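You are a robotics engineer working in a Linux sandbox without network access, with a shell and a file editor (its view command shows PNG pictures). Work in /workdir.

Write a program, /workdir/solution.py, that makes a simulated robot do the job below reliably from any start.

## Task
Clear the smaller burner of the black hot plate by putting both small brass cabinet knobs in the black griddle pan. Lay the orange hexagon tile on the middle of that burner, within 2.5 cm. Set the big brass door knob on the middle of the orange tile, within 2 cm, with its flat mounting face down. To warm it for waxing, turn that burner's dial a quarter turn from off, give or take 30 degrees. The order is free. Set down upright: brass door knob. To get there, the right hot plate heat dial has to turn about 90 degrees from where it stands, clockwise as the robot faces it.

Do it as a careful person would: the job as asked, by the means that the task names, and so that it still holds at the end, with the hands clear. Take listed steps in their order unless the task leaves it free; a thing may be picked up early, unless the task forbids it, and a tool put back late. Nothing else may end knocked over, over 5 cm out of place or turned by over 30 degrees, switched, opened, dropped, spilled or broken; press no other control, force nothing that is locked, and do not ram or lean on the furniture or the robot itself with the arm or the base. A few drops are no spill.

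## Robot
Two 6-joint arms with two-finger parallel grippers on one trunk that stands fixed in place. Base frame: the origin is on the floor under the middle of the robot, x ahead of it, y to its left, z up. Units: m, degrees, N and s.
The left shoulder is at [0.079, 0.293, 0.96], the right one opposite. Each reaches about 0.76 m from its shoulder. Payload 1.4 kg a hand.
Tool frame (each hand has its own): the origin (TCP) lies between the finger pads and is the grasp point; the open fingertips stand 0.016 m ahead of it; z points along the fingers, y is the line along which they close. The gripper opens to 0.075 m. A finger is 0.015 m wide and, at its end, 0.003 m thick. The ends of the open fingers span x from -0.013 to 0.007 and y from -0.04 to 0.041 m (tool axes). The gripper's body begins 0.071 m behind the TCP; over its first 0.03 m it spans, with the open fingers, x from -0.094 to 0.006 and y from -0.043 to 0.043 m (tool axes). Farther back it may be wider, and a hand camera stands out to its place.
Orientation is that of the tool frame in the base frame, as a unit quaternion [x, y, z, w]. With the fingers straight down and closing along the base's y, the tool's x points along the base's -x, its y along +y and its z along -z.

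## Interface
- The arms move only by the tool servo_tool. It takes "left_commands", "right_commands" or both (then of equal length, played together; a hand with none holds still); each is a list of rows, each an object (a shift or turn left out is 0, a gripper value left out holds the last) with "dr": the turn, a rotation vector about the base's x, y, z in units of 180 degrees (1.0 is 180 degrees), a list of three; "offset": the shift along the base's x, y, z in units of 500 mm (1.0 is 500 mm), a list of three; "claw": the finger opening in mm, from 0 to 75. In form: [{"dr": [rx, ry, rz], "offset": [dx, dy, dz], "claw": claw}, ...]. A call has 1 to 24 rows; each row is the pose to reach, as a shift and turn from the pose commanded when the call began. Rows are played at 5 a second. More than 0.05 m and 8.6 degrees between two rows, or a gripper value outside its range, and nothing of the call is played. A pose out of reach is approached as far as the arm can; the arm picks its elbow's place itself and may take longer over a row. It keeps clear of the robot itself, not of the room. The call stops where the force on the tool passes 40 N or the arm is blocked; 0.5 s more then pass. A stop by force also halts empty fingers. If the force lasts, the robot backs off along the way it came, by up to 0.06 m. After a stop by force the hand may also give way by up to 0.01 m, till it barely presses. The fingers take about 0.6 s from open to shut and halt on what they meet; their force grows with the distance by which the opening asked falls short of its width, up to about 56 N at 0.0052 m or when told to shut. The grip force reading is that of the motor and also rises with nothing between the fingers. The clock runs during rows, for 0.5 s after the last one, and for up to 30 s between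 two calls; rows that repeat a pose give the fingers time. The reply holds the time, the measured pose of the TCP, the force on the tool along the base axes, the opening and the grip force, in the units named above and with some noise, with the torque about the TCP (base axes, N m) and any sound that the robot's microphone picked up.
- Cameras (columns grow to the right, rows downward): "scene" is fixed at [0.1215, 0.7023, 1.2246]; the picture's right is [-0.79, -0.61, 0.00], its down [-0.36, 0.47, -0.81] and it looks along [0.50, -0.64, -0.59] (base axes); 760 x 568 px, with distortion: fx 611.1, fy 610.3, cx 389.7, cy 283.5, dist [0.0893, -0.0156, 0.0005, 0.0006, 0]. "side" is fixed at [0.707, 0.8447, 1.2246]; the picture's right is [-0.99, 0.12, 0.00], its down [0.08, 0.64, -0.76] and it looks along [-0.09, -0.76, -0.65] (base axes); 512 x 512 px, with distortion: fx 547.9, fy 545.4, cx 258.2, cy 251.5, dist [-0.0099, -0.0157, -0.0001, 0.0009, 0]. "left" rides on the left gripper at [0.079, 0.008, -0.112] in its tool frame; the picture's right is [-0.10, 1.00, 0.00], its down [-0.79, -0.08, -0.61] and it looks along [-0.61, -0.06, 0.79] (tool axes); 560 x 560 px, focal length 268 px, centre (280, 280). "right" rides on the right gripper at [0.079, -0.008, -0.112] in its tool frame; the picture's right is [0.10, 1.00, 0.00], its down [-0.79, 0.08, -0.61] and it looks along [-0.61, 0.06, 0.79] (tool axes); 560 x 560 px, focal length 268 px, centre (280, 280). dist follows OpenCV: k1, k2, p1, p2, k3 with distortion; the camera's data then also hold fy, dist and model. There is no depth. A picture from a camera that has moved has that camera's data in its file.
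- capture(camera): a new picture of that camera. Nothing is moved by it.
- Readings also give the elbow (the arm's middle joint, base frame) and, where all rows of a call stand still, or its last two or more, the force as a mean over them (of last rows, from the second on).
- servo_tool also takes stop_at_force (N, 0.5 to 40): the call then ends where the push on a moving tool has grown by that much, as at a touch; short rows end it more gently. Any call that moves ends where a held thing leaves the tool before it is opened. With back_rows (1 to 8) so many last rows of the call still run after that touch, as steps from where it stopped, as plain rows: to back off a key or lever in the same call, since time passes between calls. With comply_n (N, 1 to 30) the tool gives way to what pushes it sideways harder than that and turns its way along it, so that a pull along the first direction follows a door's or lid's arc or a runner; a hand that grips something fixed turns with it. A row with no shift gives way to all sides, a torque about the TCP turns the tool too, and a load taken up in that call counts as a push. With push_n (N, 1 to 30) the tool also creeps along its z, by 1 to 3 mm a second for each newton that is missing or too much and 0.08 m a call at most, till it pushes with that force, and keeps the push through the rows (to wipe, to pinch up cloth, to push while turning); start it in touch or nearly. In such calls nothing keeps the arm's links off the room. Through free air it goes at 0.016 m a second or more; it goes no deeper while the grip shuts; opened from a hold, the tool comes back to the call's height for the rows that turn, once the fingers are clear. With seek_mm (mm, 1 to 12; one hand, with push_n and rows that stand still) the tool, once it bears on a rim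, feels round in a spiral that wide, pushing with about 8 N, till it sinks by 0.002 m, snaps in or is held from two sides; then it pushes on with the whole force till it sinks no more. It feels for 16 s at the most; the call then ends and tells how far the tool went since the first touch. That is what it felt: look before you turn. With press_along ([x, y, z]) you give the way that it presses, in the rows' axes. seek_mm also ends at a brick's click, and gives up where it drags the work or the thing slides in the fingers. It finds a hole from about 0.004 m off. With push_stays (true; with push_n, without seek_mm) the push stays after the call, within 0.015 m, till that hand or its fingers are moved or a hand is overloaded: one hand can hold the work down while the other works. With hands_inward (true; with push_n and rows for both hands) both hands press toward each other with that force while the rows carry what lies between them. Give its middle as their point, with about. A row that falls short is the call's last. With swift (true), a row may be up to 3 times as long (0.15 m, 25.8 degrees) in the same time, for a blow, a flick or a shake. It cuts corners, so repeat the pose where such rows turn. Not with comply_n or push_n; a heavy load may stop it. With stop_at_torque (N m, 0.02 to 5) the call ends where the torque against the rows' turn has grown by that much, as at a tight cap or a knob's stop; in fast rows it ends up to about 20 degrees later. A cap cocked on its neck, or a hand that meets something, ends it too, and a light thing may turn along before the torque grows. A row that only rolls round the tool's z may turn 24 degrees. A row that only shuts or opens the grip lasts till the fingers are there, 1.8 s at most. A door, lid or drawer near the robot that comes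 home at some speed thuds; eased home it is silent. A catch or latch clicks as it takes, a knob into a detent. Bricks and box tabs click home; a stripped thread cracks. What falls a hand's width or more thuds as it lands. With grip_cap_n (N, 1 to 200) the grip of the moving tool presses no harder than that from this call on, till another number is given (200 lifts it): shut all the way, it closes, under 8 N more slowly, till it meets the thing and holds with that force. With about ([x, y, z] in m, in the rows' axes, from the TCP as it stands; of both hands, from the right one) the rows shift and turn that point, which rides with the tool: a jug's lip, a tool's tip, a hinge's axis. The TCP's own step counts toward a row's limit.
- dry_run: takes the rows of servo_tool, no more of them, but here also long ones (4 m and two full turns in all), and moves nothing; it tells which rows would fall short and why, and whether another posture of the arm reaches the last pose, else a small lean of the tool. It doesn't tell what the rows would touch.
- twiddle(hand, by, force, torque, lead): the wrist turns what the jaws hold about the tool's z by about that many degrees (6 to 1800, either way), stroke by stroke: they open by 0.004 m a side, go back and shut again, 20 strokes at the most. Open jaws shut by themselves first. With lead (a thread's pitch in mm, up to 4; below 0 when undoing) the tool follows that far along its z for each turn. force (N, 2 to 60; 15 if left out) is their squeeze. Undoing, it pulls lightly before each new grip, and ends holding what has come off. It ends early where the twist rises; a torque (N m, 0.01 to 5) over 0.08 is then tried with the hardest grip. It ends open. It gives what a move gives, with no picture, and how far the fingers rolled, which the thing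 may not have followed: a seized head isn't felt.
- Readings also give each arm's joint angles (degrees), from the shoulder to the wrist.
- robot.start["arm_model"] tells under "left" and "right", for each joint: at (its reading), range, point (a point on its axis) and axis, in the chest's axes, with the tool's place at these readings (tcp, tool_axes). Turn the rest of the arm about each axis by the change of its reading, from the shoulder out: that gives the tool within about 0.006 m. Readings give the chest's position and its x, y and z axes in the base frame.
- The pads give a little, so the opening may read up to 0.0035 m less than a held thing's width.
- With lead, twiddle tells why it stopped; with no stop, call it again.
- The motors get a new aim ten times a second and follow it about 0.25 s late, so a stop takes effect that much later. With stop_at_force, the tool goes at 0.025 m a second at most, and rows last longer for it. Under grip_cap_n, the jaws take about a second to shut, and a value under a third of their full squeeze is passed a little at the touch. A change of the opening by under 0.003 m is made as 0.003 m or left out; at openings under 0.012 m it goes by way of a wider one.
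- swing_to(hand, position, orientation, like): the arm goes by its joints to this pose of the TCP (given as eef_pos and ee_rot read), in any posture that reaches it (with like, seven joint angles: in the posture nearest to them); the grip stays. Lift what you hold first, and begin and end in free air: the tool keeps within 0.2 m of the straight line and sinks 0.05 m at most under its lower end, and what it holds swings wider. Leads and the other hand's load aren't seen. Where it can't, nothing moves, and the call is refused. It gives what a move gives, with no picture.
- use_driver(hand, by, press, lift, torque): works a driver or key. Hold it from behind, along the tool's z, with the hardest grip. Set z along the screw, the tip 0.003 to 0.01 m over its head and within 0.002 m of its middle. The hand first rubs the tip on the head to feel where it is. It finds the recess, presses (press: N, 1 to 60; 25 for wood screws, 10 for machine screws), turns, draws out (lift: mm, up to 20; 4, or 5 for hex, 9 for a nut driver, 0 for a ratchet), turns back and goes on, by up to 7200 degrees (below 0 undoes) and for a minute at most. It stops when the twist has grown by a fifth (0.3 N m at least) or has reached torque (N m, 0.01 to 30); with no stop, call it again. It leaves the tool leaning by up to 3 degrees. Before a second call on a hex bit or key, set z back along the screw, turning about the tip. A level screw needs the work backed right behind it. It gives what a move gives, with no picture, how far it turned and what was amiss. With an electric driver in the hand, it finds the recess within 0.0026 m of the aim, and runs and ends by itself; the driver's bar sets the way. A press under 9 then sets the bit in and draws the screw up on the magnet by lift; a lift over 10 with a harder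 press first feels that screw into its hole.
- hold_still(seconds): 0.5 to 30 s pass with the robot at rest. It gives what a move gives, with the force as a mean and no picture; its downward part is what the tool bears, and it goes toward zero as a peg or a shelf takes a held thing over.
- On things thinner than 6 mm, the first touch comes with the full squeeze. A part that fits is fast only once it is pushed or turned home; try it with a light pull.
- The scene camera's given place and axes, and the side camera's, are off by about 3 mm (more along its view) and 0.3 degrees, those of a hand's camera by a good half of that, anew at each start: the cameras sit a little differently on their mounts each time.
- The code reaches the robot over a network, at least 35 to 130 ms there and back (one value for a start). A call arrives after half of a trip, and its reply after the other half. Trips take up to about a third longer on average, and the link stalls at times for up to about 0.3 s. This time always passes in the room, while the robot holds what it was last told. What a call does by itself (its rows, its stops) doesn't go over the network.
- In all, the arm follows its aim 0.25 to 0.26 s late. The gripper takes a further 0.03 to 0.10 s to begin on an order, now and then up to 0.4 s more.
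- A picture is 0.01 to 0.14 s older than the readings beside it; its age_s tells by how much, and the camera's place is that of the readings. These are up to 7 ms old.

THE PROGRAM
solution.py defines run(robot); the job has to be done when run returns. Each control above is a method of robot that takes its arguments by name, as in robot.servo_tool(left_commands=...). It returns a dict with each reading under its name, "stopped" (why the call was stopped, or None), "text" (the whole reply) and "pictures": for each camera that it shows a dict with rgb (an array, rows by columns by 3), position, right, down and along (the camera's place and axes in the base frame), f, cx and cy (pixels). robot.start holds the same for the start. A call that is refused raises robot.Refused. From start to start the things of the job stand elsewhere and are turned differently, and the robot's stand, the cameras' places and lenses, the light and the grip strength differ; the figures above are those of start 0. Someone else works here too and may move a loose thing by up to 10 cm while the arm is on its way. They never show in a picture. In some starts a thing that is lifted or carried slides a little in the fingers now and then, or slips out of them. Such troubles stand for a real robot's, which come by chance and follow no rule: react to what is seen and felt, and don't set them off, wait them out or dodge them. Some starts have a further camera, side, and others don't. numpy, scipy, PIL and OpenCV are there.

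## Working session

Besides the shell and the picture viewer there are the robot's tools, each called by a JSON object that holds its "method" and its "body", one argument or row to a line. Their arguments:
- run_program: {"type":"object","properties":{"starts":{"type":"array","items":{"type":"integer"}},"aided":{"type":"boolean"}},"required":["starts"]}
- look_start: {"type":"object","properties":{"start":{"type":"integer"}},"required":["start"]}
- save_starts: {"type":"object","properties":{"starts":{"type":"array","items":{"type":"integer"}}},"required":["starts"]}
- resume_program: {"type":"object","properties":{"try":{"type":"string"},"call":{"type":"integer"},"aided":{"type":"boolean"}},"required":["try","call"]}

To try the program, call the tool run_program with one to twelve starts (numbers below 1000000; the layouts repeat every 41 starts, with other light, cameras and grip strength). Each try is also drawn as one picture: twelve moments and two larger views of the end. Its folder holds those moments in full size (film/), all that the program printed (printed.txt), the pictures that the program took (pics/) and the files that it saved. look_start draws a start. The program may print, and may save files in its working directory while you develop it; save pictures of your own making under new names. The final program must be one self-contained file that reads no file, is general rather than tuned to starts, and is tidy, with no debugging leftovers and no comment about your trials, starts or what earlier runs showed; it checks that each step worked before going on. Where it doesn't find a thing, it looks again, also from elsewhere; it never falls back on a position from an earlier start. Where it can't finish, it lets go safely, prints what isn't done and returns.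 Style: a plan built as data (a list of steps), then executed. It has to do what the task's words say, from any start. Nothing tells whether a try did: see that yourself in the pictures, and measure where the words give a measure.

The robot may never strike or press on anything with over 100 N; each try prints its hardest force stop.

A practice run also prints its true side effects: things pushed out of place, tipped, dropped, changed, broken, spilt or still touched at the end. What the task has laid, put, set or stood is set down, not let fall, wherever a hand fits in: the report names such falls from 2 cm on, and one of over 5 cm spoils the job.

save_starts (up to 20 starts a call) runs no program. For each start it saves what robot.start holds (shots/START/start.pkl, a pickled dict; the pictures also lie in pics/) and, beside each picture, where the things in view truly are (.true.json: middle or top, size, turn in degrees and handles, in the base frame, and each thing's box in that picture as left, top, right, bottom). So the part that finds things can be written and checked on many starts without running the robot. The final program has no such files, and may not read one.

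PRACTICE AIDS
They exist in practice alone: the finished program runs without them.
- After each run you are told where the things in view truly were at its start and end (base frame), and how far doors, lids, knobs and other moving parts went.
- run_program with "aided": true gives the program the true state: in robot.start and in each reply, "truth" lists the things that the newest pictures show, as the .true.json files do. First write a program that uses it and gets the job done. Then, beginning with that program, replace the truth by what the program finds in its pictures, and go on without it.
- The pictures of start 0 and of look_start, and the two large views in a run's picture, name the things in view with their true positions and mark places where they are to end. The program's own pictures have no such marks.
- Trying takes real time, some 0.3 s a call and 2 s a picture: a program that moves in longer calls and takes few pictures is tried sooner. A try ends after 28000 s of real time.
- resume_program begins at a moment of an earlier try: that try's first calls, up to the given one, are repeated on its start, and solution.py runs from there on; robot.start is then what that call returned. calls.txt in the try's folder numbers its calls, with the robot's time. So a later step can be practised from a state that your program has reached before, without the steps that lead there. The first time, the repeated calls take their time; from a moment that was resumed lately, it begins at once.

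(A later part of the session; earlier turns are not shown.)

```bash
cd /workdir/dev; cat p1.py p2.py p3.py p4.py
```

```text
"""Clear the small burner, lay the tile on it, stand the door knob on the tile and turn the burner's dial.

Lengths are in metres and angles in degrees. Positions are in the robot's base frame unless said otherwise.
"""
from contextlib import suppress
from dataclasses import dataclass, replace
from functools import partial
from itertools import cycle

import cv2
import numpy as np
from scipy.spatial.transform import Rotation

X, Y, Z = np.eye(3)


class Trouble(Exception):
    """A step did not go as planned."""


class Slip(Trouble):
    """The robot reports that a thing has left the fingers."""


# ---------------------------------------------------------------- geometry and arm kinematics

SIDES = {"left": 1, "right": -1}
UPPER_ARM, FOREARM, WRIST_LINK, WRIST_KINK = 0.264, 0.2522, 0.074, 13.76
WRIST_TO_TCP = np.array([0.044, 0.0, 0.1663])
JOINT_LOW = np.array([-100.0, -85.0, 7.0, -86.0, -86.0, -116.0])
JOINT_HIGH = np.array([100.0, 116.5, 135.0, 86.0, 86.0, 116.0])
LEAN = FOREARM / (UPPER_ARM + FOREARM)
BEND_ALONE = np.array([0.0, -LEAN, 1.0, LEAN - 1, 0.0, 0.0])
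LEAST_GIVE = 1.5


def turn(axis, degrees):
    """Rotation matrices about axis 0, 1 or 2, one for each angle."""
    angle = np.radians(degrees)
    matrix = np.zeros(np.shape(angle) + (3, 3))
    i, j = (axis + 1) % 3, (axis + 2) % 3
    matrix[..., axis, axis] = 1
    matrix[..., i, i] = matrix[..., j, j] = np.cos(angle)
    matrix[..., j, i] = np.sin(angle)
    matrix[..., i, j] = -np.sin(angle)
    return matrix


def spin(vector):
    """The rotation matrix of a rotation vector in degrees."""
    return Rotation.from_rotvec(vector, degrees=True).as_matrix()


def spin_between(start, end):
    """The rotation vector in degrees that turns the axes start into the axes end."""
    return Rotation.from_matrix(end @ np.swapaxes(start, -1, -2)).as_rotvec(degrees=True)


def attitude(heading, pitch, roll=0.0):
    """Tool axes for fingers that point along heading, pitch below level; at roll 0 they close level."""
    return turn(2, heading) @ turn(1, 90 + np.asarray(pitch)) @ turn(2, roll)


def level(heading):
    return turn(2, heading)[..., 0]


def heading_of(vector):
    return np.degrees(np.arctan2(vector[..., 1], vector[..., 0]))


def square_to(vector):
    """Two unit vectors at right angles to a vector and to each other."""
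    return np.linalg.svd([vector])[2][1:]


def flat_distance(a, b):
    return np.linalg.norm((np.asarray(a) - b)[..., :2], axis=-1)


def arm_base(side):
    return np.array([0.06, 0.3 * SIDES[side], 0.96])


def skeleton(base, joints):
    """Shoulder, elbow, first wrist joint, second wrist joint and the tool's axes."""
    swivel, lift, bend, nod, wag, roll = np.moveaxis(np.asarray(joints, float), -1, 0)
    plane = turn(2, swivel)
    hand = plane @ turn(1, lift + bend + WRIST_KINK + nod)
    shoulder = base + 0.02 * plane[..., 0]
    elbow = shoulder + UPPER_ARM * (plane @ turn(1, lift))[..., 2]
    wrist = elbow + FOREARM * (plane @ turn(1, lift + bend))[..., 2]
    return shoulder, elbow, wrist, wrist + WRIST_LINK * hand[..., 2], hand @ turn(0, wag) @ turn(2, roll)


def forward(base, joints):
    """The TCP and the tool's axes at these joint angles."""
    *_, wrist, axes = skeleton(base, joints)
    return wrist + axes @ WRIST_TO_TCP, axes


def elbow_give(shift, joints):
    """The part of a base shift that lies along the arm, in square degrees of the elbow's bend.

    The elbow bends by this over its angle to make up that part, which leaves a stretched arm too short.
    """
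    along = (turn(2, joints[..., 0]) @ turn(1, joints[..., 1] + LEAN * joints[..., 2]))[..., 2]
    return np.abs((shift * along).sum(-1)) * (1 / UPPER_ARM + 1 / FOREARM) * np.degrees(1) ** 2


def shortened(shift, joints):
    """The joint angles that show how far an arm with a shifted base truly reaches."""
    give = elbow_give(shift, joints)
    bend = np.maximum(joints[..., 2], np.sqrt(give))
    return joints + (np.hypot(bend, give / bend) - joints[..., 2])[..., None] * BEND_ALONE


def lengthened(shift, joints):
    """The inverse of shortened."""
    give, square = elbow_give(shift, joints), joints[..., 2] ** 2 / 2
    bend = np.sqrt(np.maximum(square + np.sqrt(np.maximum(square ** 2 - give ** 2, 0)), LEAST_GIVE * give))
    return joints + (bend - joints[..., 2])[..., None] * BEND_ALONE


def inverse(base, tcp, axes, offset, shift=0.0):
    """The joint angles that come nearest to tool poses, and how much farther the arm could reach (below 0: too far).

    The joints' ranges are moved by the offset; the base stands off its true place by the shift.
    """
    wrist = tcp - axes @ WRIST_TO_TCP - base
    swivel = heading_of(wrist)
    rest = turn(2, -swivel) @ axes
    slope = np.arctan2(rest[..., 0, 2], rest[..., 2, 2]) % (2 * np.pi)
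    wag = -np.arcsin(np.clip(rest[..., 1, 2], -1, 1))
    roll = np.arctan2(rest[..., 1, 0], rest[..., 1, 1])
    out = np.hypot(wrist[..., 0], wrist[..., 1]) - 0.02 - WRIST_LINK * np.sin(slope)
    up = wrist[..., 2] - WRIST_LINK * np.cos(slope)
    span, aim = np.hypot(out, up), np.degrees(np.arctan2(out, up)) % 360
    give = elbow_give(shift, np.stack([swivel, aim, 0 * aim], -1))
    least = np.maximum(np.clip((aim - JOINT_HIGH[1] - offset[1]) / LEAN, JOINT_LOW[2], 150), np.sqrt(LEAST_GIVE * give))
    longest = np.abs(UPPER_ARM + FOREARM * np.exp(1j * np.radians(np.hypot(least, give / least))))
    bend = np.arccos(np.maximum((np.minimum(span, longest) ** 2 - UPPER_ARM ** 2 - FOREARM ** 2) / (2 * UPPER_ARM * FOREARM), -1))
    lift = np.radians(aim) - np.arctan2(FOREARM * np.sin(bend), UPPER_ARM + FOREARM * np.cos(bend))
    nod = slope - lift - bend - np.radians(WRIST_KINK)
    return np.stack([swivel, *np.degrees([lift, bend, nod, wag, roll])], -1), longest - span


# ---------------------------------------------------------------- pictures

NEAR, FAR, ALL_ROUND = 1, -1, 0
DARK, BRIGHT, EITHER = 1, -1, 0
SHAPE_DOUBT, MARK_DOUBT = 0.0012, 0.003


class View:
    """A picture without lens distortion, its camera's place (eye) and axes (right, down, along as columns)."""

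    def __init__(self, picture):
        self.focal = np.array([picture["f"], picture.get("fy", picture["f"])])
        self.middle = np.array([picture["cx"], picture["cy"]]) - 0.5
        lens = np.array([[self.focal[0], 0, self.middle[0]], [0, self.focal[1], self.middle[1]], [0, 0, 1]])
        dist = np.array(picture.get("dist", np.zeros(5)), float)
        rgb = np.ascontiguousarray(picture["rgb"][..., :3], np.uint8)
        self.size = np.array(rgb.shape[1::-1])
        inside = cv2.undistort(np.full(rgb.shape[:2], 255, np.uint8), lens, dist) // 250
        self.free = cv2.erode(inside, np.ones((7, 7), np.uint8), borderValue=0)
        self.eye = np.array(picture["position"], float)
        self.axes = Rotation.from_matrix(np.transpose([picture["right"], picture["down"], picture["along"]])).as_matrix()
        rgb = cv2.GaussianBlur(cv2.undistort(rgb, lens, dist).astype(np.float32), (0, 0), 0.6)
        self.tone = np.sqrt(rgb.mean(-1) + 4)
        self.colours, self.blue = self.colour_maps(rgb)
        self.plain = (1 - sum(self.colours.values())) * (rgb.max(-1) < 240)

    @staticmethod
    def colour_maps(rgb):
        """How surely each pixel is brass or orange, and how surely blue, once the light's colour cast is taken out."""
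        high = rgb.max(-1)
        grey = (high < 245) & (high - rgb.min(-1) < 0.33 * high)
        white = rgb[grey & (high >= np.percentile(high[grey], 75))].mean(0)
        red, green, blue = np.moveaxis(rgb / white, -1, 0)
        warm = np.clip(((red - blue) / (red + 0.08) - 0.16) / 0.24, 0, 1)
        yellow = np.clip(((green - blue) / np.maximum(red - blue, 0.01) - 0.42) / 0.14, 0, 1)
        pink = np.clip(((red - green) / (red + 0.5) - 0.06) / 0.08, 0, 1)
        colours = {"brass": warm * yellow * (green < 1.05 * red), "orange": np.maximum(warm, pink) * (1 - yellow) * (green > 0.3 * red)}
        return colours, np.clip(((blue - red) / (blue + 0.08) - 0.08) / 0.3, 0, 1)

    def pixels(self, points, eye=None, axes=None):
        """Where points show; those behind the camera land far outside the picture."""
        local = (points - (self.eye if eye is None else eye)) @ (self.axes if axes is None else axes)
        depth = local[..., 2:]
        return np.where(depth > 0.01, local[..., :2] / np.maximum(depth, 0.01) * self.focal + self.middle, -1e4)

    def rays(self, pixels):
        flat = (pixels - self.middle) / self.focal
        return np.concatenate([flat, np.ones_like(flat[..., :1])], -1) @ self.axes.T

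    def at_height(self, pixel, height):
        ray = self.rays(pixel)
        return self.eye + ray * (height - self.eye[2]) / min(ray[2], -1e-3)

    def sample(self, image, pixels):
        """The image at these pixels; beyond the picture its border, which is never free."""
        column, row = np.moveaxis(np.clip(np.rint(pixels), 0, self.size - 1).astype(int), -1, 0)
        return image[row, column]

    def cover(self, points):
        """Leave out what the convex hull of these points hides."""
        pixels = self.pixels(points)
        pixels = pixels[np.abs(pixels).max(-1) < 9e3]
        if len(pixels) > 2:
            cv2.fillConvexPoly(self.free, cv2.convexHull(pixels.astype(np.int32)), 0)

    def edge_field(self, blur):
        """For each pixel the way toward the brighter side, and the edge's way without that sign (angle doubled)."""
        grey = cv2.GaussianBlur(self.tone, (0, 0), 1.0)
        slope = (cv2.Sobel(grey, -1, 1, 0) + 1j * cv2.Sobel(grey, -1, 0, 1)) / 8
        way = slope / (np.abs(slope) + 1e-6)
        crest = cv2.Canny(np.int16(slope.real * 1000), np.int16(slope.imag * 1000), 60, 120, L2gradient=True) > 0
        strength = np.minimum(np.abs(slope), 0.5) * crest * self.free
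        parts = np.stack([way * strength, way ** 2 * strength], -1).astype(np.complex64)
        return cv2.GaussianBlur(parts.view(np.float32), (0, 0), blur).view(np.complex64)

    def nearest_edges(self, marks, reach):
        """How far the best edge lies outside each traced mark, in pixels, and how much it counts."""
        steps = np.arange(-reach - 1, reach + 1.01, 0.5)
        pixels, outward, contrast = marks[:, None, :2], marks[:, None, 2:4], marks[:, 4:5]
        profile = 0
        for shift in (-2, 0, 2):
            places = (pixels + steps[:, None] * outward + shift * outward[..., ::-1] * [-1, 1]).astype(np.float32)
            profile = profile + cv2.remap(self.tone, places, None, cv2.INTER_LINEAR, borderMode=cv2.BORDER_REPLICATE) / 3
        rise = profile[:, 2:] - profile[:, :-2]
        rise = np.where(contrast == EITHER, np.abs(rise), rise * contrast)
        before, here, after = rise[:, :-2], rise[:, 1:-1], rise[:, 2:]
        merit = here * (here >= before) * (here >= after) * np.exp(-0.5 * (steps[2:-2] / reach) ** 2)
        best = np.arange(len(marks)), merit.argmax(1)
        fine = 0.25 * (before[best] - after[best]) / np.minimum(before[best] - 2 * here[best] + after[best], -1e-6)
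        found = merit[best] > 0
        return steps[2:-2][best[1]] + fine * found, np.clip((here[best] - 0.12) / 0.4, 0, 1) * found


def grid(*axes):
    return np.stack(np.meshgrid(*axes, indexing="ij"), -1).reshape(-1, len(axes))


def circle(radius, height=0.0, count=16):
    return radius * level(np.arange(count) * 360 / count) + height * Z


def rectangle(front, back, right, left, height=0.0):
    return np.array([(front, right, height), (back, right, height), (back, left, height), (front, left, height)])


def placed(points, poses):
    """Points of a thing's own frame, for poses given as x, y, z and heading."""
    poses = np.asarray(poses, float)
    return points @ np.swapaxes(turn(2, poses[..., 3]), -1, -2) + poses[..., None, :3]


def outline(corners, shows=ALL_ROUND, inside=EITHER, spacing=0.01, closed=True):
    """Marks along a level polygon that runs anticlockwise.

    Each holds a point, one just ahead of it, on which side of the thing it shows and how the inside looks.
    """
    corners = np.asarray(corners, float)
    marks = []
    for start, end in list(zip(corners, np.roll(corners, -1, 0)))[:None if closed else -1]:
        length = np.linalg.norm(end - start)
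        count = max(int(length / spacing), 1)
        for part in (np.arange(count) + 0.5) / count:
            point = start + part * (end - start)
            marks.append([*point, *(point + 0.0005 * (end - start) / length), shows, inside])
    return np.array(marks)


def trace(marks, poses, view, eye=None, axes=None):
    """For each pose and mark: its pixel (far outside if hidden), the way outward, the inside's look, pixels a metre."""
    points, ahead = placed(marks[:, :3], poses), placed(marks[:, 3:6], poses)
    way, sight = ahead - points, (view.eye if eye is None else eye) - points
    shown = (way[..., 1] * sight[..., 0] - way[..., 0] * sight[..., 1]) * marks[:, 6] >= 0
    pixels = view.pixels(points, eye, axes)
    outward = (view.pixels(ahead, eye, axes) - pixels)[..., ::-1] * [-1, 1]
    outward /= np.linalg.norm(outward, axis=-1, keepdims=True) + 1e-9
    return np.dstack([np.where(shown[..., None], pixels, -1e4), outward, np.broadcast_to(marks[:, 7], shown.shape),
                      view.focal[0] / np.linalg.norm(sight, axis=-1)])


def edge_scores(views, draw, trials, blur):
    """For each trial, how well the marks that draw(view, trials) traces lie on edges."""
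    scores = np.zeros(len(trials))
    for view in views:
        ways = view.edge_field(blur)
        for batch in np.array_split(np.arange(len(trials)), len(trials) // 1000 + 1):
            marks = draw(view, trials[batch])
            back = marks[..., 2] - 1j * marks[..., 3]
            seen = view.sample(ways, marks[..., :2])
            match = np.where(marks[..., 4] == EITHER, seen[..., 1] * back ** 2, seen[..., 0] * back * marks[..., 4])
            scores[batch] += match.real.sum(-1)
    return scores


def outline_scores(views, marks, poses, blur):
    """The same for the marks of one thing in each of these poses."""
    return edge_scores(views, lambda view, trials: trace(marks, trials, view), poses, blur)


def fit_edges(views, draw, prior, spread, guess, reaches=(6, 4, 2.5, 2)):
    """Fit values, with a prior and its covariance, so that the traced marks lie on edges.

    Returns the values, their covariance, how many marks found an edge and how many were in sight.
    """
    values = np.array(guess, float)
    firmness = np.linalg.inv(spread)
    nudges = np.sqrt(np.diag(spread)) / 100
    for reach in reaches:
        found = [np.zeros((0, len(values) + 3))]
        for view in views:
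            marks = draw(view, values + np.r_[[0 * nudges], np.diag(nudges)])
            marks = marks[:, view.sample(view.free, marks[..., :2]).all(0)]
            if marks.size:
                slopes = ((marks[1:, :, :2] - marks[0, :, :2]) * marks[0, :, 2:4]).sum(-1).T / nudges
                found.append(np.column_stack([*view.nearest_edges(marks[0], reach + 1), marks[0, :, 5], slopes]))
        found = np.concatenate(found)
        misses, weights, scales, slopes = *found[:, :3].T, found[:, 3:]
        change = np.zeros(len(values))
        for width in np.maximum(reach / np.array([1, 2, 3, 3]), 1):
            trust = weights / (1 + ((misses - slopes @ change) / np.maximum(width, SHAPE_DOUBT * scales)) ** 2) ** 2
            pull = slopes.T * trust / (1 + (MARK_DOUBT * scales) ** 2)
            covariance = np.linalg.inv(pull @ slopes + firmness)
            change = covariance @ (pull @ misses + firmness @ (prior - values))
        values = values + change
    return values, covariance, trust.sum(), len(trust)


# ---------------------------------------------------------------- clearance

BEAM_MIDDLE, BEAM_HALF = np.array([0.0, 0.0, 0.824]), np.array([0.15, 0.42, 0.028])


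def hand_balls(opening):
    """Balls (x, y, z, radius; tool axes) that cover the hand, its camera first, with the room they should keep."""
    body = [(0.086, 0.0, -0.122, 0.021), (0.02, 0.0, -0.12, 0.01), (0.05, 0.0, -0.12, 0.01)]
    body += [(-0.044, 0.0, z, 0.036) for z in (-0.11, -0.15, -0.185)]
    body += [(x, y, z, 0.005) for x in (0.006, -0.044, -0.094) for y in (-0.043, 0, 0.043) for z in (-0.071, -0.09)]
    finger = np.array([(x, y, 0.016 - back, 0.04 * back) for back in (0.0, 0.012, 0.025, 0.04, 0.058, 0.076)
                       for x in (0.006, -0.008 - back / 2, -0.008 - back) for y in (0, 0.003 + 0.28 * back)])
    finger[:, 1] += opening / 2
    return np.r_[body, finger, finger * [1, -1, 1, 1]]


@dataclass
class Solid:
    """An upright box (two half sizes), cylinder (one) or tube (with a hollow) that the arms keep clear of."""
    centre: np.ndarray
    half: tuple
    top: float
    heading: float = 0.0
    hollow: float = 0.0

    def rim_distance(self, points):
        """The level distance of points from the outline, below 0 inside."""
        local = (points - self.centre) @ turn(2, self.heading)[:, :2]
        if len(self.half) == 2:
            over = np.abs(local) - self.half
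            return np.linalg.norm(np.maximum(over, 0), axis=-1) + np.minimum(over.max(-1), 0)
        radius = np.linalg.norm(local, axis=-1)
        return np.maximum(radius - self.half[0], self.hollow - radius) if self.hollow else radius - self.half[0]

    def distance(self, points):
        aside, above = self.rim_distance(points), points[..., 2] - self.top
        return np.hypot(np.maximum(aside, 0), np.maximum(above, 0)) + np.minimum(np.maximum(aside, above), 0)


def arm_balls(base, joints, balls):
    """The middles and radii of the balls on the tool, then of those that cover the arm up to the elbow."""
    _, elbow, wrist, knuckle, axes = skeleton(base, joints)
    tool = (knuckle + axes @ WRIST_TO_TCP)[..., None, :] + balls[:, :3] @ np.swapaxes(axes, -1, -2)
    links = [(wrist + knuckle) / 2] + [wrist + (elbow - wrist) * part for part in np.linspace(0, 1, 5)]
    return np.concatenate([tool, np.stack(links, -2)], -2), np.r_[balls[:, 3], 0.045, 0.052, 0.04, 0.044, 0.052, 0.065]


def clearance(base, joints, balls, solids):
    """The least room between the arm, with these balls on its tool, and the solids."""
    points, radii = arm_balls(base, joints, balls)
    return np.min([(solid.distance(points) - radii).min(-1) for solid in solids], axis=0)


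def body_clearance(base, joints, balls):
    """The least room to the beam that bears the arms, and between the hand's camera and the upper arm."""
    points, radii = arm_balls(base, joints, balls)
    beam = np.linalg.norm(np.maximum(np.abs(points - BEAM_MIDDLE) - BEAM_HALF, 0), axis=-1) - radii
    shoulder, elbow = skeleton(base, joints)[:2]
    upper_arm = np.linalg.norm(np.linspace(shoulder, elbow, 9) - points[..., 0, :], axis=-1).min(0) - 0.058
    return np.minimum(beam.min(-1), upper_arm)


def support(solids, points):
    """The height of the highest solid under points."""
    return np.max([np.where(solid.rim_distance(points) < 0, solid.top, -1) for solid in solids], axis=0)


def even(solids, spots, radius):
    """Whether the support is at one height for that far round each spot."""
    return (support(solids, spots[:, None] + circle(radius)) == support(solids, spots)[:, None]).all(1)


def in_sight(points, eye, solids):
    """Which points none of the solids hides from an eye."""
    way = eye - points
    rays = points + np.arange(0.01, 0.3, 0.01)[:, None, None] / np.maximum(np.linalg.norm(way, axis=-1, keepdims=True), 0.3) * way
    return np.min([solid.distance(rays).min(0) for solid in solids], axis=0) > -0.002


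# ---------------------------------------------------------------- driving an arm

FRICTION_LAG = np.array([0.2, 0.8, 0.35, 0.3, 0.22, 0.22])
STILL = np.array([0.3, 0.3, 0.3, 0.4, 0.4, 0.5])
SOFTNESS = np.array([0.8, 0.8, 0.6, 4.0, 4.0, 4.0])
MOST_SAG = np.array([0.4, 0.7, 1.0, 1.3, 0.6, 0.7])
POSTURE_LEEWAY = np.array([0.0, 1.5, 0.0, 0.0, 0.0, 0.0])


class Arm:
    """One arm, driven by corrected joint angles.

    Its hand is not quite where it is read. The error is modelled as offsets on the joint angles and a shift
    of the base, both of which are fitted to the pictures. The links are taken to stand in the posture that
    brings the hand to the corrected pose from the unshifted base.
    """

    def __init__(self, robot, side):
        self.robot, self.side = robot, side
        self.reply = robot.start
        self.base = self.read_base = arm_base(side)
        self.offset = np.zeros(6)
        self.sag = np.zeros(6)
        self.sense = np.zeros(6)
        self.load = 0.0
        self.body_gap = 0.014
        self.aim = self.read_pose()
        self.target = self.read_joints()

    def reading(self, name):
        return self.reply[f"{self.side}_{name}"]

    def read_pose(self):
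        return np.array(self.reading("eef_pos")), Rotation.from_quat(self.reading("ee_rot")).as_matrix()

    def read_joints(self):
        angles, mirror = self.reading("joint angles"), -SIDES[self.side]
        return np.array([mirror * angles[0], angles[1], angles[3] - WRIST_KINK, angles[4],
                         mirror * (angles[5] - 90), mirror * angles[6]])

    def opening(self):
        return self.reading("gripper_width")

    def corrected(self, read):
        return shortened(self.base - self.read_base, read + self.offset)

    def as_read(self, joints):
        return lengthened(self.base - self.read_base, joints) - self.offset

    def joints(self):
        return self.corrected(self.read_joints())

    def sent(self):
        """The joint angles that the arm was last sent to."""
        return self.corrected(self.target)

    def pose(self):
        """Where the TCP and the tool's axes truly are."""
        tcp, axes = self.read_pose()
        read_tcp, read_axes = forward(self.read_base, self.read_joints())
        true_tcp, true_axes = forward(self.base, self.joints())
        return tcp + true_tcp - read_tcp, true_axes @ read_axes.T @ axes

    def goal(self):
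        return forward(self.base, self.sent())

    def reach(self, tcp, axes):
        return inverse(self.base, tcp, axes, self.offset, self.base - self.read_base)

    def solve(self, tcp, axes):
        return self.reach(tcp, axes)[0]

    def posture(self, tcp, axes):
        """The angles at which the joints truly stand for poses, and how much farther the links could reach."""
        return inverse(self.read_base, tcp, axes, POSTURE_LEEWAY)

    def within_reach(self, joints):
        """The same joint angles, drawn in where the links could not follow."""
        return self.solve(*forward(self.read_base, self.posture(*forward(self.base, joints))[0]))

    def room(self, joints, balls, solids):
        """The room that is left at these joint angles. The robot guards its own body by the read ones."""
        return np.minimum(clearance(self.read_base, self.posture(*forward(self.base, joints))[0], balls, solids),
                          body_clearance(self.read_base, self.as_read(joints), balls) - self.body_gap)

    def halted(self, why):
        """Take up the thread where the arm has got to, and give up the move."""
        self.target, self.sense = self.read_joints(), np.zeros(6)
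        self.aim = self.read_pose() if self.reply["stopped"] else forward(self.read_base, self.target + self.sag)
        raise (Slip if "left the tool" in why else Trouble)(f"the {self.side} arm {why}")

    def short_rows(self, path):
        """The same path, with further rows where a step would be too long."""
        path = np.r_[[self.target], path]
        tcp, axes = forward(self.read_base, path)
        lengths = np.maximum(np.linalg.norm(np.diff(tcp, axis=0), axis=1) / 0.036,
                             np.linalg.norm(spin_between(axes[:-1], axes[1:]), axis=1) / 7)
        return np.concatenate([np.linspace(start, end, int(length) + 2)[1:] for start, end, length in zip(path, path[1:], lengths)])

    def follow(self, path, claw=None, load=None, learn=True, **options):
        """Play joint angles as rows, leading each joint by its friction, its sag and the load (N) taken on."""
        path, poses = self.short_rows(self.as_read(self.within_reach(np.array(path)))), []
        loads = np.linspace(self.load, self.load if load is None else load, len(path) + 1)[1:]
        for target, self.load in zip(path, loads):
            self.sense = np.clip(self.sense + (target - self.target) / STILL, -1, 1)
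            self.target = target
            levers = (forward(self.base, target + np.degrees(0.001) * np.eye(6))[0] - forward(self.base, target)[0])[:, 2] / 0.001
            droop = self.sag + self.load * levers * SOFTNESS
            command = target + droop + FRICTION_LAG * self.sense
            command[2] = max(command[2], JOINT_LOW[2] - 1)
            command = np.clip(command, JOINT_LOW - 1.4, JOINT_HIGH + 1.4)
            poses.append(forward(self.read_base, command))
        for first in range(0, len(poses), 24):
            rows = [{"offset": ((tcp - self.aim[0]) / 0.5).tolist(), "dr": (spin_between(self.aim[1], axes) / 180).tolist()}
                    for tcp, axes in poses[first:first + 24]]
            if claw is not None:
                rows[0]["claw"] = float(claw) * 1000
            try:
                self.reply = self.robot.servo_tool(**{f"{self.side}_commands": rows}, **options)
            except self.robot.Refused as refusal:
                self.halted(f"may not move so: {refusal}")
            self.aim = poses[first + len(rows) - 1]
            if self.reply["stopped"]:
                self.halted(f"was stopped: {self.reply['stopped']}")
            if "would meet" in self.reply["text"]:
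                self.body_gap += 0.008
                self.halted("came too near the robot itself")
            if np.linalg.norm(self.read_pose()[0] - self.aim[0]) > 0.05:
                self.halted("fell short")
        if learn:
            if np.linalg.norm(self.pose()[0] - self.goal()[0]) > 0.02:
                self.halted("is not where it was sent")
            lag = command - self.read_joints() - droop
            slack = FRICTION_LAG * (1 - np.abs(self.sense))
            surplus = lag - FRICTION_LAG * self.sense
            self.sag = np.clip(self.sag + 0.5 * (surplus - np.clip(surplus, -slack, slack)), -MOST_SAG, MOST_SAG)

    def swing(self, *route, **options):
        """Go through these joint angles, all joints in step."""
        path = []
        for start, end in zip([self.sent(), *route], route):
            tcp, axes = forward(self.base, np.linspace(start, end, 21))
            rows = 20 * max(np.linalg.norm(np.diff(tcp, axis=0), axis=1).max() / 0.03,
                            np.linalg.norm(spin_between(axes[:-1], axes[1:]), axis=1).max() / 6.5)
            path.extend(start + eased(rows)[:, None] * (end - start))
        self.follow(path, **options)

    def straight(self, tcp, axes=None, step=0.008):
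        """Joint angles along a straight line to a pose."""
        start, start_axes = self.goal()
        twist = np.zeros(3) if axes is None else spin_between(start_axes, axes)
        parts = eased(max(np.linalg.norm(tcp - start) / step, np.linalg.norm(twist) / 4))[:, None]
        return self.solve(start + parts * (tcp - start), spin(parts * twist) @ start_axes)

    def glide(self, tcp, axes=None, step=0.008, **options):
        self.follow(self.straight(tcp, axes, step), **options)

    def settle(self, tcp, axes, tolerance=0.0015, limit=0.03, tries=4):
        """Take out what is left of the error, mostly with the light joints. Returns the last error."""
        for _ in range(tries):
            now, now_axes = self.pose()
            if np.linalg.norm(tcp - now) < tolerance:
                break
            if np.linalg.norm(tcp - now) > limit:
                raise Trouble(f"the {self.side} hand did not get to its place")
            joints = self.joints()
            still, still_axes = forward(self.base, joints)
            moved, moved_axes = forward(self.base, joints + 0.1 * np.eye(6))
            effect = np.c_[(moved - still) * 1000, spin_between(still_axes, moved_axes) * 0.6].T * 10
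            error = np.r_[(tcp - now) * 1000, spin_between(now_axes, axes) * 0.6]
            effort = np.diag([0.6, 2.0, 0.6, 0.3, 0.3, 0.2])
            change = np.linalg.lstsq(np.r_[effect, effort], np.r_[error, np.zeros(6)], rcond=None)[0]
            change = np.clip(change, -2.5, 2.5)
            self.target = self.read_joints()
            self.follow(joints + [[0.5], [1.0]] * change)
        return tcp - self.pose()[0]

    def grip(self, opening, force=200):
        """Move the fingers alone; their opening tells what they hold. The joints lose their lead, or they would creep on."""
        self.sense = np.zeros(6)
        with suppress(Slip):
            self.follow([self.sent()] * 4, claw=opening, learn=False, grip_cap_n=force)


def eased(rows):
    """Parts of a move, from just above 0 to 1, that slow down toward the end; none is longer than 1 / rows."""
    count = int(rows * 1.2) + 2
    speed = np.minimum(np.arange(count, 0, -1) / 3, 1) * np.minimum(np.arange(1, count + 1) / 2, 1)
    return np.cumsum(speed) / speed.sum()
```

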